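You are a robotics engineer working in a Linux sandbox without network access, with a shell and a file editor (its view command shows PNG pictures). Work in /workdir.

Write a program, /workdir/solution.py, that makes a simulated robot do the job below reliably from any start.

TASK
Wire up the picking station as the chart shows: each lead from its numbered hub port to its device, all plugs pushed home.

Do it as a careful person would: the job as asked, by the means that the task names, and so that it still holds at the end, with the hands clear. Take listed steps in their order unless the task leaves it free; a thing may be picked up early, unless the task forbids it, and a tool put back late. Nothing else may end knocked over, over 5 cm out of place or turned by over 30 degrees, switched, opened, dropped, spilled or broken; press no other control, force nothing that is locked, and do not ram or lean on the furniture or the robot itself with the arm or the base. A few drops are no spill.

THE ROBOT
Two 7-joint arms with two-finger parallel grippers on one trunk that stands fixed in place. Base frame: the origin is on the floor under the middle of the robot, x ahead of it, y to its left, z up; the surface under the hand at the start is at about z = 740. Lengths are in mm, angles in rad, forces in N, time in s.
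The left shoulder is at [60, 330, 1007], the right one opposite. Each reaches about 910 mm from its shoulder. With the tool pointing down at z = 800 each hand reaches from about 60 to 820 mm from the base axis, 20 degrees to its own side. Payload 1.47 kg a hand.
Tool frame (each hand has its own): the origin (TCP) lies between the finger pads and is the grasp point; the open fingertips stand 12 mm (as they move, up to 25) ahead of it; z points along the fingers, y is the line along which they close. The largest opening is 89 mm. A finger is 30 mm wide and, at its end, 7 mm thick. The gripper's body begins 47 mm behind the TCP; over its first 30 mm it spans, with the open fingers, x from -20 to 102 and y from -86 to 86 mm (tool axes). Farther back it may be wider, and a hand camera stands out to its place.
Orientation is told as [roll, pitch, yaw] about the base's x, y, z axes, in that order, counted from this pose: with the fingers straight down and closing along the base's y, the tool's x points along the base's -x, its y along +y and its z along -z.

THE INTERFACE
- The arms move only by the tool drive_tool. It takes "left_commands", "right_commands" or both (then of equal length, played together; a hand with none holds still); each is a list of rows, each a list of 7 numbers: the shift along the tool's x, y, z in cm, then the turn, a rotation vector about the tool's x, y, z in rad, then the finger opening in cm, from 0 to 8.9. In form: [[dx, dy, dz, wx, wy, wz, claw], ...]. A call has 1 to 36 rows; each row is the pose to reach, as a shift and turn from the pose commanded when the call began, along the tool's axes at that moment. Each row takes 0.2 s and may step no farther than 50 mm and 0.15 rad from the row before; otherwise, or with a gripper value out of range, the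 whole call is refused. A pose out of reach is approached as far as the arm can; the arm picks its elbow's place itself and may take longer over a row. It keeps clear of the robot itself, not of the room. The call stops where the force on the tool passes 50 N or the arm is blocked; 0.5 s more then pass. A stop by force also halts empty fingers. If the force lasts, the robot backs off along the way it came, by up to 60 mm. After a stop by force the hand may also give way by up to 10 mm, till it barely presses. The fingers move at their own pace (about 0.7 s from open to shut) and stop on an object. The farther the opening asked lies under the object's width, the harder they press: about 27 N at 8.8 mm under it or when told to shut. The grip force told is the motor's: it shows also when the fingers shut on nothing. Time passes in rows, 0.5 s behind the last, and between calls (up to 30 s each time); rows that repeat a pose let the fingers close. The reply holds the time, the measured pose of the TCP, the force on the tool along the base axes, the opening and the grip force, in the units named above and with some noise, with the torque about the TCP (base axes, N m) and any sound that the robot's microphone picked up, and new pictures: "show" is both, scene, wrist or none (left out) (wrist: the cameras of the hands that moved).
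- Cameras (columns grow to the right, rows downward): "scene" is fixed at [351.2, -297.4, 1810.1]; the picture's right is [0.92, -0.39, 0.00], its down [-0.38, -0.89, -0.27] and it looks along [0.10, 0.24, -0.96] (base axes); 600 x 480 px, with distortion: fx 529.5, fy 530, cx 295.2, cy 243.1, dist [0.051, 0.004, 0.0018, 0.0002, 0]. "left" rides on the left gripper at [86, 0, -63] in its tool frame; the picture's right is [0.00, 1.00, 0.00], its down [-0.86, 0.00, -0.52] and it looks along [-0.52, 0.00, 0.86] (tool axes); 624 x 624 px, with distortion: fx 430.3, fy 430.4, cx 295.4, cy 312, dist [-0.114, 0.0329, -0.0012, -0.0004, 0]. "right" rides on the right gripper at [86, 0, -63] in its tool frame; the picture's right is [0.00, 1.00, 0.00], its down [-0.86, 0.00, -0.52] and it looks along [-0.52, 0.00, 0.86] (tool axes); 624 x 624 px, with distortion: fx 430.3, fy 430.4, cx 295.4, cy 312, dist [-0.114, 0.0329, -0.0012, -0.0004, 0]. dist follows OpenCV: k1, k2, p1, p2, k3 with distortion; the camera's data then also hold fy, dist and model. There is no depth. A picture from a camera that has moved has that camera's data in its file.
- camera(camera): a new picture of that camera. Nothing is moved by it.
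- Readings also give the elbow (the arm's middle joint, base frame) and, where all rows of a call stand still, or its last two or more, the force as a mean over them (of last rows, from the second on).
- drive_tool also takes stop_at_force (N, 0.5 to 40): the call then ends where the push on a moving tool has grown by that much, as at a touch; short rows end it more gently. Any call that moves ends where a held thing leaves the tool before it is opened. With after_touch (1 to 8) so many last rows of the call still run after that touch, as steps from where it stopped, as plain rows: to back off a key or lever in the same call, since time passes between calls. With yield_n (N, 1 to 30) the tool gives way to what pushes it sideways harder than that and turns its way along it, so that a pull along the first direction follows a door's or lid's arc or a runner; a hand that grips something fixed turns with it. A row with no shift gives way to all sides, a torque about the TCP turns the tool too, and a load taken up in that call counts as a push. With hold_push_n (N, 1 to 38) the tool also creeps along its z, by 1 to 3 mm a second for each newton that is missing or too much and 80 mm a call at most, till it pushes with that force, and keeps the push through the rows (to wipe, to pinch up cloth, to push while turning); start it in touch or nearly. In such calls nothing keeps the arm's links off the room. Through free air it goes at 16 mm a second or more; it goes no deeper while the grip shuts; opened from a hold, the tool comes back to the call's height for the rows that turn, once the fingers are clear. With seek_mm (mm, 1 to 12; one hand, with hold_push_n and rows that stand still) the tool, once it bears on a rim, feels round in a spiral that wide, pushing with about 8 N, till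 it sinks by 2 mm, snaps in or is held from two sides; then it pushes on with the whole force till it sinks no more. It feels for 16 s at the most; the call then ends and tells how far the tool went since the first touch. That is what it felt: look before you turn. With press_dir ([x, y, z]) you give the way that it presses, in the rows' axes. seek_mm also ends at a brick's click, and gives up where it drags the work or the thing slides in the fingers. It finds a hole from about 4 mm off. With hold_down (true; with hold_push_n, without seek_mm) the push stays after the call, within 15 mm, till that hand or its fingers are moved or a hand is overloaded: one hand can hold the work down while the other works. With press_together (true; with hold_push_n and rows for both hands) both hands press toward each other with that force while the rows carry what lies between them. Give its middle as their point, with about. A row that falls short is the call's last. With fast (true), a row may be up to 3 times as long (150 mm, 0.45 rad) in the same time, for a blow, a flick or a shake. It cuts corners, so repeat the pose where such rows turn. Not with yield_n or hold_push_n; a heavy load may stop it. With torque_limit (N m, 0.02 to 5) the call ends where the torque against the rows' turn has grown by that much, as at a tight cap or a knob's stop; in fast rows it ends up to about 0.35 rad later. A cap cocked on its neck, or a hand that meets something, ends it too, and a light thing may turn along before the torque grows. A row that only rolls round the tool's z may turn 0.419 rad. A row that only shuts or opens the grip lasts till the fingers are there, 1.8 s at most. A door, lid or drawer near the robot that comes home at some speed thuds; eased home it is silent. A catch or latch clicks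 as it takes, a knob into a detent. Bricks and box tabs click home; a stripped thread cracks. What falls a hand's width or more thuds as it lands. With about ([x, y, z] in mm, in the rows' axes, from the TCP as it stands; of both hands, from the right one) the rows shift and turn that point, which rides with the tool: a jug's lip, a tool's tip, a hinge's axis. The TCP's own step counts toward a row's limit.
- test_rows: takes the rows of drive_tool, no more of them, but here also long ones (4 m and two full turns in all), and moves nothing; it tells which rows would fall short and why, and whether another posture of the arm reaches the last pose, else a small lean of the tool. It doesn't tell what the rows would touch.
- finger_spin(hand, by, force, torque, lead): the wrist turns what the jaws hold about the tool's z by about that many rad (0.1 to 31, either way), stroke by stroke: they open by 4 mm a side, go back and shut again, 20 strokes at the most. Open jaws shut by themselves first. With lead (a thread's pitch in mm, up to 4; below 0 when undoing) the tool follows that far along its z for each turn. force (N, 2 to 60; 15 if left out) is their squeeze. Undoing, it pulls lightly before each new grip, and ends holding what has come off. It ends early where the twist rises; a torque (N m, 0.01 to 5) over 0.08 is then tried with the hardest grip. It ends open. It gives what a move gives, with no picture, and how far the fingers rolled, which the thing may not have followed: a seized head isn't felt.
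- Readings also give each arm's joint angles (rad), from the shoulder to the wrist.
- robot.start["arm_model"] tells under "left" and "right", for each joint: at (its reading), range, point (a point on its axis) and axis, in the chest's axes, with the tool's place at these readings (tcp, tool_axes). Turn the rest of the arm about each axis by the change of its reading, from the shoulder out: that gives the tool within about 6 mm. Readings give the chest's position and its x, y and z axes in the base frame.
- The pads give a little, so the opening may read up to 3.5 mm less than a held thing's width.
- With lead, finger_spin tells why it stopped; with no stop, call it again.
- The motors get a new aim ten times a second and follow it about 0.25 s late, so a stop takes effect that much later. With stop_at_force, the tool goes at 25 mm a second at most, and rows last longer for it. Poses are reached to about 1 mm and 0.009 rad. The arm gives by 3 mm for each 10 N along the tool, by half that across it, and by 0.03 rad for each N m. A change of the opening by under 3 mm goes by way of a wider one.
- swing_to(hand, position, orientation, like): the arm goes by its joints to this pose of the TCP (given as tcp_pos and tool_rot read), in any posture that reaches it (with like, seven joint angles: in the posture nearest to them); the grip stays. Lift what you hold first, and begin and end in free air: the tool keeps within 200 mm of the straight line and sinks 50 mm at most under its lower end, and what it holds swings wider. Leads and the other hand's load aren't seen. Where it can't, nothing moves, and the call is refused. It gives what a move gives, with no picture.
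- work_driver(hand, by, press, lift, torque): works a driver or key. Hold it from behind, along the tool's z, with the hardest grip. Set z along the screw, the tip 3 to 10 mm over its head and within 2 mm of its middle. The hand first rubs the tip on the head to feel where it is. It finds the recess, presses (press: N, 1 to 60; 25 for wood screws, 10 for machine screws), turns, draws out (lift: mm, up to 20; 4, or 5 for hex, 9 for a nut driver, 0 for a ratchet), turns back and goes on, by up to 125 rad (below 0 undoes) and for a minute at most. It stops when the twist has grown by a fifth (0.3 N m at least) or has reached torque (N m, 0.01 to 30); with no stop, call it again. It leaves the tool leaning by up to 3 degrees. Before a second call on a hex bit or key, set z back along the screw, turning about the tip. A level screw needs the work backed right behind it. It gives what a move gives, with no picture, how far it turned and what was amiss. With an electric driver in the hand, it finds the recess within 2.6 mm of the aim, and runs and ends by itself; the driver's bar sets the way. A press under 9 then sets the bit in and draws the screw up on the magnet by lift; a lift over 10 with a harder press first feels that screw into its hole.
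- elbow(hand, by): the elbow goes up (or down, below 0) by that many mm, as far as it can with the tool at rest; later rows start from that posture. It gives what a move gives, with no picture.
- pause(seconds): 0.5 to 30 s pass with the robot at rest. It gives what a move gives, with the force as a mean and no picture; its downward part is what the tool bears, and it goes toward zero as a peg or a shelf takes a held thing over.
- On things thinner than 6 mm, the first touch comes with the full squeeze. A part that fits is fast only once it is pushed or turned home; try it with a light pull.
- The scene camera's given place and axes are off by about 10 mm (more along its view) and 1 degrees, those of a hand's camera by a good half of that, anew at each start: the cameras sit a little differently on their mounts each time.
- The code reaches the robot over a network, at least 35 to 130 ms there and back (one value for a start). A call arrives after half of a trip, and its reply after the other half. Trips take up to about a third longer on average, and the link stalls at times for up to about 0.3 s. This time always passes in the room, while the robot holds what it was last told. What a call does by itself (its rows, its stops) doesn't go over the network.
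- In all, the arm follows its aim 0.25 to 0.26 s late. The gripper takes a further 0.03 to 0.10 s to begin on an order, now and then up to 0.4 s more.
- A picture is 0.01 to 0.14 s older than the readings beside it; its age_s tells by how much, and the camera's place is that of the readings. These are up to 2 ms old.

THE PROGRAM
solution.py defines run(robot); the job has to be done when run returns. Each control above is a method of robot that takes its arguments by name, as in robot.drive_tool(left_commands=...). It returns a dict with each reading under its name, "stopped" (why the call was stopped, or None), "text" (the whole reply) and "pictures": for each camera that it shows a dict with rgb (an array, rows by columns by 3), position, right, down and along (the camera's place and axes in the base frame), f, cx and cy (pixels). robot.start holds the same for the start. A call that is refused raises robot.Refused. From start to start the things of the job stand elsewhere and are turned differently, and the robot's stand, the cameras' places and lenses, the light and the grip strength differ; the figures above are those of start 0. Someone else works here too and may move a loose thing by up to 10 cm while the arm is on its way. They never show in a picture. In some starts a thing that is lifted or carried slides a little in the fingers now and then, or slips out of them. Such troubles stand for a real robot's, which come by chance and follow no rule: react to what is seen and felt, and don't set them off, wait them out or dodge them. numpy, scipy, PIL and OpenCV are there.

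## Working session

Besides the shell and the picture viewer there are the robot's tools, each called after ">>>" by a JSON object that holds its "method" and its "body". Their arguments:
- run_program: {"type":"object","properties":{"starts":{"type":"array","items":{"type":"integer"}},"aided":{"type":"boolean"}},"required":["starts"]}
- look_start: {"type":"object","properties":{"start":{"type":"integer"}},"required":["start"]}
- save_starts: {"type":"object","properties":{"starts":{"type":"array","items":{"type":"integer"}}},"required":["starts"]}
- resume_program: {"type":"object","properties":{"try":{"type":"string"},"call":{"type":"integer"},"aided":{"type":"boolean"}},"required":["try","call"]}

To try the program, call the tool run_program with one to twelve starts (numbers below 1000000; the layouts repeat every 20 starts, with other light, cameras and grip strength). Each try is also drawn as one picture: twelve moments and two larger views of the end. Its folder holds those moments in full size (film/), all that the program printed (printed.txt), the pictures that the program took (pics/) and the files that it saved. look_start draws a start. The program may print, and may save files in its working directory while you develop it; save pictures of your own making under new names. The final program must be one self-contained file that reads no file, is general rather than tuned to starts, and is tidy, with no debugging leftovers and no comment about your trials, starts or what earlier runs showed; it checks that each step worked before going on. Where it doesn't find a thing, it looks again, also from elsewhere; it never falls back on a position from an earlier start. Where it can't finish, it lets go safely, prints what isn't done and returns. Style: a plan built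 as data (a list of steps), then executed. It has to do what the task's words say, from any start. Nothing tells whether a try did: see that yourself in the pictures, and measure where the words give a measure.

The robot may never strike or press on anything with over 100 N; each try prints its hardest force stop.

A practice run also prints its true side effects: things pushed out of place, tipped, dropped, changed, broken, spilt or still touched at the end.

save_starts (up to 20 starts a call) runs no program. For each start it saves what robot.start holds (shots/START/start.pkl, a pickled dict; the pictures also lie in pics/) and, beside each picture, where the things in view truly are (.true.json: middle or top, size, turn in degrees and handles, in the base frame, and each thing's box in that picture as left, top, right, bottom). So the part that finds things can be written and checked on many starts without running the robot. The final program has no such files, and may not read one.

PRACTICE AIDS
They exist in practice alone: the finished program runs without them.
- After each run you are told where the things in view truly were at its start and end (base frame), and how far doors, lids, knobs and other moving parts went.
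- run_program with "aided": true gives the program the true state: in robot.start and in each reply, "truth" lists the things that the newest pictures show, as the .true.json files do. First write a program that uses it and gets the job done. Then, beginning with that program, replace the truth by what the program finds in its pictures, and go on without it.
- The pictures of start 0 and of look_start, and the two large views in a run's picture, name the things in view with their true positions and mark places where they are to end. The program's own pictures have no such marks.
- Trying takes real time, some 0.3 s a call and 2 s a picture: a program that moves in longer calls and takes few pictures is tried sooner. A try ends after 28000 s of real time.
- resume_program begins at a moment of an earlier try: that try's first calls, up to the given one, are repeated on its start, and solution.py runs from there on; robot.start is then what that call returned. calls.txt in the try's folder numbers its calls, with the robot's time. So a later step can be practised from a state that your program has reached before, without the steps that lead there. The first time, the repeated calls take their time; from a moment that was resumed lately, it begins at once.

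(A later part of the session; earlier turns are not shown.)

```bash
cd /workdir/dev; cat p2_see.py
```

```text
# ---------------------------------------------------------------- pictures

class View:
    """A hand camera's picture, with the error of the camera's mount taken out."""

    def __init__(self, picture, mount=np.zeros(6)):
        self.picture = picture
        self.rgb = picture["rgb"]
        axes = np.stack([picture["right"], picture["down"], picture["along"]], 1)
        self.eye = picture["position"] + axes @ mount[:3]
        self.axes = axes @ Rotation.from_rotvec(mount[3:]).as_matrix()
        self.focal = np.array([picture["f"], picture.get("fy", picture["f"])])
        self.centre = np.array([picture["cx"], picture["cy"]])
        self.lens = np.asarray(picture.get("dist", np.zeros(5)), float)
        self.labels = None
        self.distances = {}

    def distort(self, x, y):
        k1, k2, p1, p2, k3 = self.lens
        r2 = x * x + y * y
        radial = 1 + r2 * (k1 + r2 * (k2 + r2 * k3))
        return np.stack([x * radial + 2 * p1 * x * y + p2 * (r2 + 2 * x * x),
                         y * radial + 2 * p2 * x * y + p1 * (r2 + 2 * y * y)], -1)

    def project(self, points):
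        """Pixel (column, row) and mm per pixel of each point."""
        local = (points - self.eye) @ self.axes
        depth = np.maximum(local[..., 2], 1.0)
        pixels = self.distort(local[..., 0] / depth, local[..., 1] / depth) * self.focal + self.centre
        return pixels, depth / self.focal[0]

    def rays(self, pixels):
        seen = (np.asarray(pixels, float) - self.centre) / self.focal
        flat = seen.copy()
        for _ in range(8):
            flat += seen - self.distort(flat[..., 0], flat[..., 1])
        return np.concatenate([flat, np.ones_like(flat[..., :1])], -1) @ self.axes.T

    def on_level(self, pixels, z):
        rays = self.rays(pixels)
        return self.eye + rays * (z - self.eye[2]) / np.minimum(rays[..., 2:], -1e-3)

    def label_at(self, pixels):
        rows, columns = self.labels.shape
        column, row = np.rint(pixels[..., 0]), np.rint(pixels[..., 1])
        inside = (column >= 0) & (column < columns) & (row >= 0) & (row < rows)
        found = self.labels[np.clip(row, 0, rows - 1).astype(int), np.clip(column, 0, columns - 1).astype(int)]
        return np.where(inside, found, HIDDEN)

    def shows_other_lead(self, points, colour):
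        labels = self.label_at(self.project(points)[0])
        return (labels > HIDDEN) & (labels != LABEL[colour])

    def hull(self, points):
        """A mask of the pixels that the points' convex hull covers."""
        mask = np.zeros(self.rgb.shape[:2], np.uint8)
        pixels = np.clip(self.project(points)[0], -2000, 2000)
        cv2.fillConvexPoly(mask, cv2.convexHull(np.rint(pixels).astype(np.int32)), 1)
        return mask > 0

    def classify(self, station):
        """Label each pixel as bare table, a lead's colour, or hidden by something else."""
        rows, columns = self.rgb.shape[:2]
        rgb = cv2.GaussianBlur(self.rgb.astype(np.float32), (0, 0), 0.7)
        grid = np.stack(np.meshgrid(np.arange(1.5, columns, 4), np.arange(1.5, rows, 4)), -1)
        ground = self.on_level(grid, station.table + BODY[2])
        ahead = station.in_front(ground)
        bench = (ahead > 0) & (np.linalg.norm(ground - station.pose[:3], axis=-1) < 800)
        bench &= ~station.hides(ground, self.eye)
        small = cv2.resize(rgb, bench.shape[::-1], interpolation=cv2.INTER_AREA)
        sample = small[bench & (ahead < BENCH_DEPTH)]
        if len(sample) < 200:
            sample = small.reshape(-1, 3)
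        grey = np.median(sample[sample.mean(1) > 0.55 * np.percentile(sample.mean(1), 80)], 0)

        rgb /= grey
        hue, saturation, value = cv2.split(cv2.cvtColor(rgb, cv2.COLOR_RGB2HSV))
        bench = cv2.resize(bench.astype(np.uint8), (columns, rows), interpolation=cv2.INTER_NEAREST) > 0
        neutral = bench & (saturation < 0.22) & (value > 0.4)
        brightness = rgb.mean(-1)
        relative = brightness / table_brightness(brightness, neutral)
        self.labels = np.where(bench & (value > 0.4) & (saturation < 0.3), BARE, HIDDEN).astype(np.uint8)
        self.labels[neutral & (relative > 1.2)] = LABEL["white"]
        for colour, (first, last, least) in HUES.items():
            own = ((hue - first) % 360 < last - first) & (saturation > least) & (value > 0.33)
            if colour == "blue":  # the hub is a duller blue
                own &= bench | (saturation > 0.5)
            self.labels[own] = LABEL[colour]
        return self

    def hide(self, points, colour):
        self.labels[self.hull(points) & (self.labels == LABEL[colour])] = HIDDEN
        self.distances.pop(colour, None)

    def probe(self, points, colour):
        """How far outside this colour's patches each point appears (mm), and the label there."""
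        if colour not in self.distances:
            own = (self.labels == LABEL[colour]).astype(np.uint8)
            outside = cv2.distanceTransform(1 - own, cv2.DIST_L2, 5)
            inside = cv2.distanceTransform(own, cv2.DIST_L2, 5)
            signed = np.where(own > 0, 0.5 - inside, np.minimum(outside, 200) - 0.5)
            self.distances[colour] = cv2.GaussianBlur(signed.astype(np.float32), (0, 0), 0.8)
        pixels, scale = self.project(points)
        distance = ndimage.map_coordinates(
            self.distances[colour], [pixels[..., 1], pixels[..., 0]], order=1, mode="nearest")
        return distance * scale, self.label_at(pixels)


def table_brightness(brightness, neutral):
    """The bare table's brightness around each pixel, with the white lead left out."""
    size = (brightness.shape[1] // 4, brightness.shape[0] // 4)
    small = cv2.resize(brightness, size, interpolation=cv2.INTER_AREA)
    usable = cv2.resize(neutral.astype(np.float32), size, interpolation=cv2.INTER_AREA) > 0.99
    level = np.ones_like(small)
    for sigma in (20, 10, 7):
        weight = (usable & (small < 1.17 * level)).astype(np.float32)
        level = (cv2.GaussianBlur(small * weight, (0, 0), sigma) + 0.01 * level) / (
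            cv2.GaussianBlur(weight, (0, 0), sigma) + 0.01)
    window = np.ones((23, 23), np.uint8)
    darkest = cv2.erode(np.where(usable, small, 9).astype(np.float32), window)
    level = np.maximum(level, cv2.dilate(np.where(darkest < 9, darkest, 0).astype(np.float32), window))
    return cv2.resize(level, brightness.shape[::-1], interpolation=cv2.INTER_LINEAR)


# ---------------------------------------------------------------- finding the station

def dark_holes(rgb):
    """The middle pixels of the dark spots that a light plate surrounds."""
    grey = cv2.GaussianBlur(rgb.astype(np.float32).mean(2), (0, 0), 0.6)
    rows, columns = grey.shape
    found = []
    for threshold in (22, 30, 40, 52, 66, 82, 100, 120, 145):
        count, blobs, stats, centres = cv2.connectedComponentsWithStats((grey < threshold).astype(np.uint8))
        for i in range(1, count):
            x, y, w, h, area = stats[i]
            compact = area >= max(3, 0.5 * w * h) and max(w, h) <= min(70, 3.8 * min(w, h))
            if not compact or min(x, y, columns - x - w, rows - y - h) < 8:
                continue
            if any(np.hypot(*(centres[i] - other)) < max(w, h) / 2 + 1 for other in found):
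                continue
            window = np.s_[y - 8:y + h + 8, x - 8:x + w + 8]
            patch, blob = grey[window], blobs[window] == i
            away = cv2.distanceTransform((~blob).astype(np.uint8), cv2.DIST_L2, 3)
            rim = min(6.0, max(2.5, 0.25 * min(w, h) + 1.5))
            ring = patch[(away > rim) & (away <= rim + 1.5)]
            dark, light = np.percentile(patch[blob], 20), np.median(ring)
            if np.percentile(ring, 5) < 0.8 * light or light < max(1.8 * dark, dark + 25):
                continue
            weight = np.clip(2 * (light - patch) / (light - dark) - 0.5, 0, 1) * (away <= rim)
            found.append(np.array(ndimage.center_of_mass(weight))[::-1] + [x - 8, y - 8])
    return np.reshape(found, (-1, 2))


def recognise_station(view):
    """Match the row of sockets in a picture from afar: (sockets matched, station)."""
    points = view.on_level(dark_holes(view.rgb), TABLE_LEVEL + SOCKET_HEIGHT)[:, :2]
    points = points[np.linalg.norm(points - view.eye[:2], axis=1) < 900]
    lefts = np.array(list(SOCKETS.values()), float)
    best, station = 0.0, None
        length = np.linalg.norm(a - b)
        if length < 130 or a[1] - b[1] < 0.8 * length:
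            continue
        for i, j in zip(*np.nonzero(np.abs((lefts[:, None] - lefts) / length - 1) < 0.06)):
            leftward = (a - b) / (lefts[i] - lefts[j])
            middle = a - lefts[i] * leftward
            gaps = np.linalg.norm((middle + lefts[:, None] * leftward)[:, None] - points, axis=-1).min(1)
            score = np.maximum(1 - (gaps / 7) ** 2, 0).sum()
            if score > best:
                best = score
                station = Station(*middle, TABLE_LEVEL, np.arctan2(-leftward[0], leftward[1]))
    return best, station


def match_holes(view, pixels, station, within):
    """Pairs of a socket's index and the pixel of its hole."""
    rays = view.rays(pixels)
    ahead = (station.pose[:3] - view.eye) @ station.inward / np.maximum(rays @ station.inward, 1e-3)
    points = view.eye + rays * ahead[:, None]
    pairs = []
    for index, hole in enumerate(station.holes()):
        gaps = np.linalg.norm(points - hole, axis=1)
        if len(gaps) and gaps.min() < within:
            pairs.append((index, pixels[gaps.argmin()]))
    return pairs


def adjust(station, mounts, sightings, leeway, wobble=0.0):
    """Fit the station's place on the table and both cameras' mounts to the holes seen.

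    A sighting is (side, picture, pairs); leeway is that of the table's level, and
    wobble that of each picture's pose, as a share of a mount's.
    Returns the station, the mounts and the usual error in pixels.
    """
    sides = list(mounts)
    slack = np.array([6, 6, 6, 0.012, 0.012, 0.012])
    noise = 0.1 if wobble else 0.5  # pixels

    def unpack(x):
        shifts = x[4:].reshape(-1, 6) * slack
        return Station(*x[:4]), dict(zip(sides, shifts)), shifts[len(sides):] * wobble

    def errors(x):
        fitted, fitted_mounts, wobbles = unpack(x)
        holes = fitted.holes()
        return np.concatenate([
            (View(picture, fitted_mounts[side] + shift).project(holes[[i for i, _ in pairs]])[0]
             - [pixel for _, pixel in pairs]).ravel()
            for (side, picture, pairs), shift in itertools.zip_longest(sightings, wobbles, fillvalue=0)])

    def residuals(x):
        return np.r_[errors(x) / noise, x[4:], (x[2] - station.table) / leeway]

    x = np.concatenate([station.pose[[0, 1, 2, 5]], *(mounts[side] / slack for side in sides),
                        np.zeros(6 * len(sightings) if wobble else 0)])
    for loss in ("soft_l1", "cauchy"):
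        x = least_squares(residuals, x, loss=loss, f_scale=2, x_scale="jac", max_nfev=30).x
    return (*unpack(x)[:2], np.median(np.abs(errors(x))))


# ---------------------------------------------------------------- finding plugs

def body_edges():
    """Points along the body's twelve edges, with the normals of the two faces at each."""
    points, first, second = [], [], []
    unit = np.eye(3)
    for along, count in enumerate((7, 5, 3)):
        b, c = [axis for axis in range(3) if axis != along]
        for sign_b, sign_c, t in itertools.product((-1, 1), (-1, 1), np.linspace(-0.85, 0.85, count)):
            points.append((t * unit[along] + sign_b * unit[b] + sign_c * unit[c]) * (BODY - ROUNDING))
            first.append(sign_b * unit[b])
            second.append(sign_c * unit[c])
    return np.array(points), np.array(first), np.array(second)


EDGE_POINTS, EDGE_FIRST, EDGE_SECOND = body_edges()
BOOT_AXIS = lattice([-16.0, -18.0, -20.0, -22.0, -23.5, -27.0], [0], [0])
BOOT_RADII = np.array([3.3, 3.05, 2.8, 2.55, 2.35, 2.0])
CORE_POINTS = np.r_[lattice([-11, -4, 4, 11], [-4.5, 0, 4.5], [5.5]), BOOT_AXIS]
BODY_CORNERS = lattice((-1, 1), (-1, 1), (-1, 1)) * BODY


def outline(poses, view, colour):
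    """For plugs at these poses: points on the outline in the plug's frame, and which of them show."""
    rotations = turn(poses[:, 3:])
    eyes = np.einsum("ni,nij->nj", view.eye - poses[:, :3], rotations)[:, None]
    sight = eyes - EDGE_POINTS
    a, b = (sight * EDGE_FIRST).sum(-1), (sight * EDGE_SECOND).sum(-1)
    if colour == "white":  # only the faces that look upward are brighter than the table
        a, b = (np.where(rotations[:, 2] @ normals.T > 0.5, facing, np.minimum(facing, -0.7 * np.abs(other)))
                for normals, facing, other in ((EDGE_FIRST, a, b), (EDGE_SECOND, b, a)))
    outward = np.abs(b)[..., None] * EDGE_FIRST + np.abs(a)[..., None] * EDGE_SECOND
    outward /= np.hypot(a, b)[..., None] + 1e-9
    body = EDGE_POINTS + ROUNDING * outward
    length, width, height = TIPS[colour]
    tip = np.array([BODY[0] + length + 0.5, width / 2 + 0.7, height / 2 + 0.7])
    body_shows = ((a * b < 0)
                  & ~crosses_box(body, sight, np.array([-50, -4.2, -4.2]), np.array([-BODY[0], 4.2, 4.2]), -1, 1)
                  & ~crosses_box(body, sight, np.array([BODY[0], -tip[1], -tip[2]]), tip))
    across = np.cross([1, 0, 0], eyes)
    across /= np.linalg.norm(across, axis=-1, keepdims=True)
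    boot = np.concatenate([BOOT_AXIS + sign * BOOT_RADII[:, None] * across for sign in (-1, 1)], 1)
    boot_shows = ~crosses_box(boot, eyes - boot, -BODY - 0.7, BODY + 0.7, -1, 1)
    return np.concatenate([body, boot], 1), np.concatenate([body_shows, boot_shows], 1)


def place_all(poses, points):
    return poses[:, None, :3] + points @ turn(poses[:, 3:]).transpose(0, 2, 1)


def misfit(poses, views, colour, limit=2.0):
    """From 0, where a plug at the pose explains the pictures, to 1."""
    poses = np.atleast_2d(poses)
    total = np.zeros(len(poses))
    for view in views:
        points, shows = outline(poses, view, colour)
        distance, label = view.probe(place_all(poses, points), colour)
        covered = (label != BARE) & (label != LABEL[colour])
        edge = np.minimum(np.abs(distance) / limit, np.where(covered, 0.55, np.where(distance < 0, 0.8, 1)))
        label = view.probe(place_all(poses, CORE_POINTS), colour)[1]
        core = np.where(label == LABEL[colour], 0, np.where(label == BARE, 1, 0.55))
        total += 0.7 * (edge * shows).sum(1) / np.maximum(shows.sum(1), 1) + 0.3 * core.mean(1)
    return total / len(views)


def refine(pose, views, colour, spread, frame=np.zeros(6)):
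    """Pull the plug's outline onto the colour's edges. pose is in frame; spread is each number's leeway."""
    spread = np.asarray(spread, float)
    steps = np.r_[np.zeros((1, 6)), np.diag([0.2, 0.2, 0.2, 0.02, 0.015, 0.015])]
    start = np.array(pose, float)
    change = np.zeros(6)  # in units of spread
    for scale in (3.0, 3.0, 2.0, 2.0, 1.5, 1.2, 1.0, 0.8, 0.8, 0.8):
        tried = start + change * spread + steps
        rotations = turn(frame[3:]) @ turn(tried[:, 3:])
        tried = np.c_[place(frame, tried[:, :3]), Rotation.from_matrix(rotations).as_euler("xyz")]
        normal, gradient = np.eye(6), change.copy()
        for view in views:
            points, shows = outline(tried[:1], view, colour)
            distance, label = view.probe(place_all(tried, points[shows]), colour)
            usable = (label[0] == BARE) | (label[0] == LABEL[colour]) | (distance[0] < 0.5 * scale)
            weight = usable / (1 + (distance[0] / scale) ** 2) ** 2 / 0.6 ** 2
            slope = (distance[1:] - distance[0]) * (spread / np.diag(steps[1:]))[:, None]
            normal += (slope * weight) @ slope.T
            gradient += (slope * weight) @ distance[0]
        change -= np.linalg.solve(normal, gradient)
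    return start + change * spread


FLAT = (20, 20, 0, 0, 0, 1.0)  # leeway of a plug that lies flat on the table
LOOSE = (20, 20, 6, 0.25, 0.15, 1.0)
DOUBTFUL = 0.33  # misfit


@dataclass
class Plug:
    colour: str
    pose: np.ndarray
    misfit: float

    def gap(self, point):
        return np.linalg.norm(self.pose[:2] - point[:2])

    def to_the_left(self, point):
        return unplace(self.pose * [1, 1, 1, 0, 0, 1], point[:3])[1]


def distinct(fits, worst):
    """The best two fits that are not of the same plug."""
    plugs = []
    for plug in sorted(fits, key=lambda fit: fit.misfit):
        if plug.misfit < worst and all(plug.gap(other.pose) > 13.5 for other in plugs):
            plugs.append(plug)
    return plugs[:2]


def find_plugs(view, colour, station, near=None, within=np.inf):
    """Up to two plugs of this colour that lie on the table, the best match first."""
    level = station.table + BODY[2]
    own = view.labels == LABEL[colour]
    solid = own | ((view.labels > HIDDEN) & (view.labels != LABEL["white"]))
    thickness = cv2.distanceTransform(solid.astype(np.uint8), cv2.DIST_L2, 5)
    rows, columns = np.nonzero(own & (thickness > 2.5))
    centres = view.on_level(np.c_[columns, rows], level)
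    local = station.local(centres)
    thickness = thickness[rows, columns] * view.project(centres)[1]
    keep = ((thickness > 4.6) & (thickness < 22) & (local[:, 0] < -6) & (local[:, 0] > -BENCH_DEPTH - 60)
            & (np.abs(local[:, 1]) < 650))
    if near is not None:
        keep &= np.linalg.norm(centres[:, :2] - near[:2], axis=1) < within
    spots = np.unique(np.rint(centres[keep, :2] / 3), axis=0) * 3
    if not len(spots):
        return []
    spots = spots[::len(spots) // 400 + 1]
    headings = np.arange(24) * np.pi / 12
    poses = np.zeros((len(spots) * len(headings), 6))
    poses[:, :2], poses[:, 2], poses[:, 5] = np.repeat(spots, len(headings), 0), level, np.tile(headings, len(spots))
    rough = misfit(poses, [view], colour, limit=4.0)

    fits = []
    while len(fits) < 8 and rough.min() < 0.6:
        start = poses[rough.argmin()]
        pose = refine(start, [view], colour, FLAT)
        fits.append(Plug(colour, pose, misfit(pose, [view], colour)[0]))
        alike = (np.linalg.norm(poses[:, :2] - start[:2], axis=1) < 9) & (np.abs(wrap(poses[:, 5] - start[5])) < 1)
        rough[alike] = 1
    return distinct(fits, 0.5)


def measure_plug(plug, views, station):
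    """Fit a plug to several pictures: flat on the table, unless a tilted pose is clearly better."""
    flat = np.r_[plug.pose[:2], station.table + BODY[2], 0, 0, plug.pose[5]]
    flat = refine(flat, views, plug.colour, FLAT)
    best = Plug(plug.colour, flat, misfit(flat, views, plug.colour)[0])
    bar = best.misfit - 0.04
    if best.misfit < 0.13:
        return best
    for up, roll in ((0, 0), (2, -0.6), (2, 0.6), (2, np.pi / 2), (9, 0), (20, 0)):
        pose = refine(flat + [0, 0, up, roll, 0, 0], views, plug.colour, LOOSE)
        sunk = station.table - (place(pose, BODY_CORNERS)[:, 2].min() + 0.5)
        pose = lifted(pose, max(sunk, 0))
        pose[3] = wrap(2 * pose[3]) / 2
        score = misfit(pose, views, plug.colour)[0]
        if score < bar:
            best, bar = Plug(plug.colour, pose, score), score
    return best


def measure_plugs(views, colour, station, near):
    """The plugs of this colour near a place, as all the close views show them."""
    guesses = sorted((guess for view in views for guess in find_plugs(view, colour, station, near, 70)),
                     key=lambda guess: guess.misfit)
    fits = []
    for guess in guesses:
        if not any(guess.gap(fit.pose) < 4 and abs(wrap(guess.pose[5] - fit.pose[5])) < 0.3 for fit in fits):
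            fits.append(measure_plug(guess, views, station))
    return distinct(fits, 0.42)


def sticks_out(view, colour, seat):
    """How far a plug stands out from its seat, going by its rear edge; None if it does not show there."""
    outs = np.arange(-3, 12, 0.25)
    rear = lattice(-BODY[0] - outs, np.arange(-12, 13), [BODY[2] - 0.4])

    def width(ahead):
        labels = view.label_at(view.project(place(seat, rear + [ahead, 0, 0]))[0])
        return (labels == LABEL[colour]).reshape(len(outs), -1).sum(1)

    drop = np.mean([width(step) - width(-step) for step in (0.25, 0.75, 1.5, 3)], 0)
    return outs[drop.argmax()] if drop.max() > 5 else None


# ---------------------------------------------------------------- following cables

STRIDE = 4.0
BENDS = np.array([-0.5, -0.28, -0.12, 0, 0.12, 0.28, 0.5])  # from one stride to the next


def follow_cable(view, plug, other_end, station):
    """A point for each mm from the plug's front to that of the other end, as if all lay on the table; or None."""
    axis = lattice(np.arange(BODY[0], BOOT_END - 3, -1), [0], [0])
    first, last = (view.on_level(view.project(place(pose, axis))[0], station.table + CABLE_RADIUS)
                   for pose in (plug.pose, other_end))
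    paths, headings, costs = first[None, -1:], plug.pose[5:] + np.pi, np.zeros(1)
    least, best = 50.0, None
    for length in np.arange(STRIDE, 1.3 * CABLE_LENGTH, STRIDE):
        parents = np.repeat(np.arange(len(costs)), len(BENDS))
        headings = (headings[:, None] + BENDS).ravel()
        points = paths[parents, -1] + STRIDE * np.c_[np.cos(headings), np.sin(headings), 0 * headings]
        distance, label = view.probe(points, plug.colour)
        astray = np.minimum(np.interp(distance, [-2, -0.1, 1, 4], [0, 0.15, 1.5, 4]), np.where(label == BARE, 4, 1.5))
        costs = (costs[:, None] + 3 * BENDS ** 2).ravel() + astray
        order = costs.argsort()
        cells = np.rint(np.c_[points[:, :2] / 1.5, wrap(headings) / 0.25])[order]
        kept = order[np.sort(np.unique(cells, axis=0, return_index=True)[1])[:300]]
        paths = np.concatenate([paths[parents[kept]], points[kept, None]], 1)
        headings, costs = headings[kept], costs[kept]
        there = np.linalg.norm(paths[:, -1] - last[-1], axis=1) < 5
        totals = np.where(there, costs + abs(length - CABLE_LENGTH) / 4, np.inf)
        if totals.min() < least:
            least, best = totals.min(), np.r_[paths[totals.argmin()], last[-1:]]
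    follow_cable.cost = least  # DEV
    if best is None:
        return None
    return np.concatenate([first[:-1], *np.linspace(best[:-1], best[1:], 4, endpoint=False, axis=1), last[::-1]])


def passes_under(view, cable, colour):
    """How many mm along the cable it goes under a lead of this colour, each time that it does."""
    covered = view.label_at(view.project(cable)[0]) == LABEL[colour]
    runs = ndimage.find_objects(ndimage.label(ndimage.binary_closing(covered, np.ones(4)))[0])
    return [(run.start + run.stop) // 2 for run, in runs if run.stop - run.start > 1]
```

```bash
cd /workdir/dev; cat p3_hand.py
```

```text
# ---------------------------------------------------------------- moving a hand

class Hand:
    """One arm with its gripper and camera. Its yaw counts on past half a turn, as the wrist is wound."""

    def __init__(self, robot, side):
        self.robot, self.side = robot, side
        self.sign = 1 if side == "left" else -1
        self.shoulder = SHOULDER * [1, self.sign, 1]
        self.mount = np.zeros(6)
        self.opening = WIDE_OPEN
        self.read(robot.start)
        self.aim = self.pose  # the pose that the arm is taken to be commanded to

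    def call(self, control, **arguments):
        try:
            return getattr(self.robot, control)(**arguments)
        except self.robot.Refused as refusal:
            raise Trouble(f"the robot refused {control}: {refusal}") from None

    def read(self, reply):
        self.joints = np.array(reply[f"{self.side}_joint angles"])
        self.pose = np.r_[reply[f"{self.side}_tcp_pos"], reply[f"{self.side}_tool_rot"]]
        wound = self.middle_yaw(self.pose) + self.sign * self.joints[6]
        self.pose[5] = wound + wrap(self.pose[5] - wound)
        self.width = reply[f"{self.side}_width"]
        self.force = np.array(reply.get(f"{self.side}_mean force", reply[f"{self.side}_force"]))
        return reply

    def middle_yaw(self, pose):
        x, y, _ = pose[:3] - self.shoulder
        return np.arctan2(y, x) + self.sign * WRIST_MIDDLE

    def span(self, pose):
        """From the shoulder to the wrist's centre, with the hand at this pose."""
        up = turn(pose[3:])[:, 2]
        span = pose[:3] + WRIST_BACK * up - self.shoulder
        across = span - (span @ up) * up
        return span - WRIST_ASIDE * across / np.linalg.norm(across)

    def reaches(self, pose):
        return (FULL_SPAN[0] < np.linalg.norm(self.span(pose)) < FULL_SPAN[1]
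                and abs(wrap(pose[5] - self.middle_yaw(pose))) < WRIST_PLAY)

    def carries(self, start, end):
        """Whether the hand gets from one pose to the other without turning the long way round."""
        return self.reaches(start) and self.reaches(end) and abs(self.wound(end)[5] - self.wound(start)[5]) < 3.6

    def strain(self, pose):
        """Grows with the way to the pose, and steeply where the arm is folded or stretched right out."""
        span = np.linalg.norm(self.span(pose))
        return span / 300 + abs(span - np.clip(span, *EASY_SPAN)) / 10

    def within_reach(self, pose):
        span = self.span(pose)
        length = np.linalg.norm(span)
        return pose + np.r_[span * (np.clip(length, *EASY_SPAN) / length - 1), 0, 0, 0]

    def wound(self, pose):
        """The same pose, with the yaw that the wrist can get to."""
        middle = self.middle_yaw(pose)
        return np.r_[pose[:5], middle + wrap(pose[5] - middle)]

    def drive(self, poses, show="none", **options):
        axes = turn(self.aim[3:]) @ TOOL_AXES
        rows = [[*((pose[:3] - self.aim[:3]) @ axes / 10).tolist(),
                 *Rotation.from_matrix(axes.T @ turn(pose[3:]) @ TOOL_AXES).as_rotvec().tolist(),
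                 self.opening / 10] for pose in poses]
        reply = self.read(self.call("drive_tool", **{f"{self.side}_commands": rows}, show=show, **options))
        arrived = not reply["stopped"] and self.is_at(poses[-1], 2.0)
        self.aim = 0.55 * poses[-1] + 0.45 * self.pose if arrived else self.pose
        return reply

    def move(self, *targets, step=40.0, hold=0, show="none", **options):
        """Go through the targets in straight lines. Returns the last reply; a stop ends the move."""
        while True:
            poses = [self.aim]
            for target in map(self.wound, targets):
                change = target - poses[-1]
                count = int(max(np.linalg.norm(change[:3]) / step, np.linalg.norm(change[3:]) / 0.13)) + 1
                poses += list(np.linspace(poses[-1], target, count + 1)[1:])
            poses = poses[1:]
            too_far = (i for i, pose in enumerate(poses) if i == 36 - hold or abs(pose[5] - self.pose[5]) > 2.8)
            count = next(too_far, None)
            if count is None:
                return self.drive(poses + poses[-1:] * hold, show, **options)
            reply = self.drive(poses[:count], **options)
            if reply["stopped"] or not self.is_at(poses[count - 1], 15):
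                return reply
            targets = poses[count:]

    def is_at(self, pose, within=4.0):
        error = pose - self.pose
        return np.linalg.norm(error[:3]) < within and np.abs(wrap(error[3:])).max() < 0.02 + 0.008 * within

    def go(self, *targets, within=4.0, **options):
        """Like move, but the hand has to arrive."""
        stopped = self.move(*targets, **options)["stopped"]
        if not stopped and not self.is_at(targets[-1], within) and self.is_at(targets[-1], 15):
            stopped = self.move(targets[-1], **options)["stopped"]
        if stopped or not self.is_at(targets[-1], within):
            raise Trouble(f"the {self.side} hand did not get to {targets[-1].round(2)}: {stopped or 'out of reach'}")

    def settle(self, pose):
        for _ in range(2):
            if not self.is_at(pose, 1.0):
                self.go(pose, hold=1)

    def grip(self, opening, show="none"):
        self.opening = opening
        return self.drive([self.aim] * 2, show)

    def swing(self, pose, joints):
        """Go to the pose by the joints, into the posture that is nearest to these angles."""
        self.read(self.call("swing_to", hand=self.side, position=pose[:3].tolist(),
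                            orientation=wrap(pose[3:]).tolist(), like=joints.tolist()))
        self.aim = self.pose

    def route(self, target):
        """The corners of a way to the target that stays above the station."""
        level = TABLE_LEVEL + TRAVEL_HEIGHT
        rise = [at_height(self.pose, level)] if self.pose[2] < level - 30 else []
        arrive = [at_height(target, level)] if target[2] < level - 30 else []
        return [*rise, *arrive, target]

    def approach(self, target):
        """Come down to the target from above, and stand exactly there."""
        self.go(*self.route(at_height(target, TABLE_LEVEL + TRAVEL_HEIGHT)), within=25)
        self.go(target, hold=1)
        self.settle(target)

    def look(self, pose):
        """Take a picture from this pose, or from as near to it as the arm gets."""
        reply = self.move(*self.route(self.within_reach(pose)), hold=1, show="wrist")
        if reply["stopped"]:
            raise Trouble(f"the {self.side} hand met something: {reply['stopped']}")
        return self.view(reply)

    def view(self, reply=None):
        """The hand camera's picture in the reply, or else a new one."""
        if not reply or self.side not in reply.get("pictures", {}):
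            reply = self.call("camera", camera=self.side)
        return View(reply["pictures"][self.side], self.mount)


# ---------------------------------------------------------------- choosing a grip

def gripper_shell(opening):
    """Points on the outside of the fingers, the gripper's body, the camera and the wrist, in the hand's frame."""
    z = np.arange(-FINGER_TIP, 76, 5)
    half_x = np.interp(z, [35, 47], [FINGER_HALF + 0.5, 22])
    half_y = np.interp(z, [-25, -10, 10, 20, 50], [*(opening / 2 + np.array([7, 13, 17, 34])), 67])
    sides = [np.c_[a * half_x, b * half_y, z] for a in (-1, 1) for b in (-1, 0, 1)]
    x = np.arange(-124.0, -20, 6)
    underside = np.interp(x, [-124, -106, -70, -20], [70, 42, 63, 85])
    camera = [np.c_[x, np.full(len(x), y), underside] for y in (-25, 0, 25)]
    return np.concatenate([*sides, *camera, lattice((-45, 45), (-60, 60), (110, 150, 200, 250))])


def plug_points(colour):
    length, width, height = TIPS[colour]
    return np.r_[lattice(np.linspace(-1, 1, 12), np.linspace(-1, 1, 8), (0, 1)) * BODY,
                 lattice(np.arange(0, length + 1, 2) + BODY[0], (-width / 2, 0, width / 2), [height / 2]),
                 lattice(np.arange(BOOT_END, -BODY[0], 2), (-3, 0, 3), [3])]


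def solid_clutter(plugs):
    """Points on these plugs, and the cost of each: if it is between or under the fingers, and if they brush it."""
    points = np.concatenate([np.zeros((0, 3))] + [place(plug.pose, plug_points(plug.colour)) for plug in plugs])
    return points, np.full((len(points), 2), 5.0)


def clutter_around(plug, views, others, station):
    """As solid_clutter, together with the cables near the plug: the places coloured in all the views."""
    grid = lattice(np.arange(-55, 36, 2.5), np.arange(-44, 45, 2), (4, 11, 15, 20, 26, 33, 41, 50))
    points = place(np.r_[plug.pose[:2], station.table, 0, 0, plug.pose[5]], grid)
    labels = np.array([view.label_at(view.project(points)[0]) for view in views])
    taken = np.zeros(len(points), bool)
    x, y, _ = unplace(plug.pose, points).T
    for colour, label in LABEL.items():
        shown = (labels > BARE).all(0) & ((labels == label).sum(0) >= 2)
        if colour == plug.colour:
            shown &= np.abs(y) > np.where(x > -BODY[0] - 3, BODY[1] + 2.5, 5.5)
        elif colour == "white":  # metal tips look white too
            shown &= (np.abs(y) > BODY[1]) | (x < BODY[0] - 3)
        taken |= shown
    solid, costs = solid_clutter(others)
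    return np.r_[points[taken], solid], np.r_[np.where(grid[taken, 2:] < 5, [0.08, 0.02], [0.6, 0.06]), costs]


@dataclass(frozen=True)
class Hold:
    """A way to hold a plug."""
    part: str
    spot: float    # of the fingers' middle, along the plug
    opening: float
    depths: tuple  # the least and the most that the fingertips go past the plug's axis
    cost: float


HOLDS = (
    Hold("sides", -6.5, PLUG_OPENING, (-1.5, 4.0), 0.0),
    Hold("sides", -6.5, 22, (-1.5, 4.0), 0.3),
    Hold("sides", -6.5, PLUG_OPENING, (-1.5, 1.2), 0.0),
    Hold("sides", -6.5, 22, (-1.5, 1.2), 0.3),
    Hold("sides", 8, PLUG_OPENING, (-1.5, 4.0), 0.5),
    Hold("sides", 17, 23, (-1.5, 1.2), 1.5),
    Hold("boot", -31, 12, (2.0, 5.5), 1.0),
)
TILTS = lattice((0, 0.2, -0.2, 0.35, -0.35), (0, 0.17, 0.32, -0.17))  # roll and pitch of the hand
WIDTHS = {"sides": (11.5, 18.5), "boot": (3.0, 9.5)}


@dataclass
class Grip:
    hand: Hand
    hold: Hold
    pose: np.ndarray
    spot: np.ndarray  # the plug's pose
    cost: float

    def held(self, plug, hand_pose):
        """Where the plug sits in the hand once the fingers have shut on it."""
        held = compose(invert(hand_pose), unrolled(plug.pose))
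        if self.hold.part == "sides":
            return np.array([held[0], 0, held[2], 0, held[4], np.pi * round(held[5] / np.pi)])
        return held

    def plugs_in(self, plug, seat, station):
        """Whether the plug can go into this seat held like this."""
        if self.hold.part != "sides":
            return False
        grasp = invert(self.held(plug, self.pose))
        poses = [compose(pose, grasp) for pose in np.linspace(before_socket(seat, plug.colour), seat, 3)]
        shell = gripper_shell(PLUG_OPENING)
        return all(self.hand.carries(self.pose, pose) and station.clearance(place(pose, shell)) > 2 for pose in poses)

    def likeness(self, other):
        """1 for the same grip, falling to 0 for one that differs clearly."""
        change = self.pose - other.pose
        distance = np.r_[change[:3] / 20, wrap(change[3:]) / 0.5]
        return np.exp(-distance @ distance) * (1 if self.hand is other.hand else 0.5)


def unrolled(pose):
    return pose * [1, 1, 1, 0, 1, 1]


def before_socket(seat, colour, gap=5.0):
    return compose(seat, np.array([-TIPS[colour][0] - gap, 0, 0, 0, 0, 0]))


def off_the_table(pose, opening, station):
    """The hand's pose, raised as far as the gripper needs to stay above the table."""
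    return lifted(pose, max(station.table + 0.8 - place(pose, gripper_shell(opening))[:, 2].min(), 0))


def backed_off(pose, by):
    return np.r_[place(pose, [0, 0, by]), pose[3:]]


def grips_for(plug, hands, clutter, station):
    """The ways to take the plug from above, the best first."""
    points, costs = clutter
    grips = []
    for hold, tilt in itertools.product(HOLDS, TILTS):
        shell = gripper_shell(hold.opening)
        for facing in (np.pi, 0):
            pose = compose(unrolled(plug.pose), np.array([hold.spot, 0, 0, 0, 0, facing]))
            pose[3:5] = np.clip(pose[3:5], -0.5, 0.5) + tilt
            rise = turn(pose[3:])[2]
            room = pose[2] - station.table - 0.8 - np.abs(rise[:2]) @ [FINGER_HALF, hold.opening / 2 + 7]
            depth = min(hold.depths[1], room / rise[2])
            bite = depth + (hold.part == "boot") * 12 * np.cos(facing) * np.sin(tilt[1])
            if bite < max(hold.depths[0], 10.5 * abs(tilt[0]) - 4.1):
                continue
            pose = backed_off(pose, FINGER_TIP - depth)
            if min(station.clearance(place(backed_off(pose, by), shell)) for by in (0, 20)) < 3:
                continue
            x, y, z = unplace(pose, points).T
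            outside = np.abs(y) - hold.opening / 2
            met = ((np.abs(x) < FINGER_HALF + 1.5) & (z > -FINGER_TIP - 0.5)
                   & (outside < np.interp(z, [-25, -10, 10, 20], [9, 15, 19, 36])))
            crowding = np.where(outside < 6, *costs.T)[met].sum()
            cost = crowding + hold.cost + 0.5 * (facing == 0) + np.abs(tilt) @ [3, 2] + 0.05 * (4 - depth)
            grips += [Grip(hand, hold, pose, plug.pose, cost + hand.strain(pose))
                      for hand in hands if hand.reaches(pose)]
    return sorted(grips, key=lambda grip: grip.cost)


def free_spots(plug, view, station, begun):
    """Poses near the plug at which it would lie in the open and clear of the begun leads, the best first."""
    headings = np.r_[plug.pose[5], station.heading + np.array([-1.5, 0, 1.5])]
    shifts = lattice(np.arange(-160, 161, 10), np.arange(-160, 161, 10), headings)
    poses = np.zeros((len(shifts), 6))
    poses[:, :2], poses[:, 2], poses[:, 5] = plug.pose[:2] + shifts[:, :2], station.table + BODY[2], shifts[:, 2]
    footprint = place_all(poses, lattice(np.arange(-26, 27, 4), np.arange(-28, 29, 4), [-3]))
    labels = view.label_at(view.project(footprint)[0])
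    vacated = (np.abs(unplace(plug.pose, footprint)[..., :2] - [-12, 0]) < [42, 11]).all(-1)
    taken = np.where(labels == HIDDEN, 0.15, labels > HIDDEN) * ~vacated
    ahead = station.in_front(poses[:, :3])
    tethers = np.linalg.norm([poses[:, :3] - station.seat(socket)[:3] for socket in CHART[plug.colour]], axis=-1)
    cost = (30 * taken.mean(1) + np.maximum(85 - ahead, 0) / 10 + np.maximum(ahead - BENCH_DEPTH + 55, 0) / 6
            + np.maximum(tethers.max(0) - CABLE_LENGTH + 30, 0) / 20
            + np.linalg.norm(shifts[:, :2], axis=1) / 100 + np.abs(wrap(poses[:, 5] - plug.pose[5])) / 2)
    ways = np.linspace(plug.pose[:3], poses[:, :3], 50, axis=1)
    cost += 3 * view.shows_other_lead(ways - [0, 0, BODY[2] - CABLE_RADIUS], plug.colour).any(1)
    if plug.colour not in begun:  # leads that are wired before it sweep the table near the sockets
        cost += np.maximum(station.in_front(plug.pose[:3]) - ahead, 0) / 25
    for colour in begun - {plug.colour}:
        cost += np.interp(station.beside_loop(colour, poses[:, :3]), [0, 1.05, 1.12, 1.3], [10, 6, 1.5, 0])
    for twin in find_plugs(view, plug.colour, station):
        if 13.5 < twin.gap(plug.pose) < 120 and twin.misfit < DOUBTFUL:  # the stiff cable takes it along
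            x, y, _ = (twin.pose[:3] - poses[:, :3]).T
            apart = np.sign(plug.to_the_left(twin.pose)) * (y * np.cos(poses[:, 5]) - x * np.sin(poses[:, 5]))
            leeway = max(BENCH_DEPTH - 50 - station.in_front(twin.pose[:3]), 0)
            outward = 0.6 * (ahead - station.in_front(plug.pose[:3]))
            cost += np.clip(38 - apart, 0, 60) / 12 + np.maximum(outward - leeway, 0) / 8
    return poses[cost.argsort()]


def tugs_for(cable, crossing, colour, view, hands, station):
    """Ways to pinch a cable behind a crossing and draw its plug through: hand, first and last pose, the best first."""
    fingers = lattice(np.arange(-18, 19, 3), np.arange(-21, 22, 3), (0, 18, 36))
    shell = gripper_shell(CABLE_OPENING)
    tugs = []
    for at in range(crossing + 30, min(crossing + 150, len(cable) - 170), 8):
        along, away = cable[at + 10] - cable[at - 10], cable[at] - cable[crossing]
        pinch = np.r_[cable[at], 0, 0, np.arctan2(along[1], along[0])]
        for swerve, short in lattice(np.arange(-0.9, 1, 0.3), (0, 30, 60)):
            end = place(np.r_[cable[crossing], 0, 0, np.arctan2(away[1], away[0]) + swerve], [at + 45 - short, 0, 0])
            way = np.linspace(pinch, np.r_[end, pinch[3:]], 8)
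            crowding = view.shows_other_lead(place_all(way, fingers), colour).mean(1)
            ahead = station.in_front(end)
            taut = np.linalg.norm(end - cable[-1]) - (len(cable) - at - 50)
            cost = (80 * crowding[0] + 30 * crowding.mean() + abs(swerve) + short / 20 + (at - crossing) / 100
                    + max(60 - ahead, ahead - BENCH_DEPTH + 70, taut, 0) / 8)
            for facing, hand in itertools.product((0, HALF_TURN), hands):
                first = at_height(way[0] + facing, station.table + FINGER_TIP + 0.6)
                last = at_height(way[-1] + facing, first[2] + 14)
                if hand.carries(first, last) and min(station.clearance(place(p, shell)) for p in (first, last)) > 5:
                    tugs.append((cost + hand.strain(first) + hand.strain(last), hand, first, last))
    return [tug[1:] for tug in sorted(tugs, key=lambda tug: tug[0])]
```

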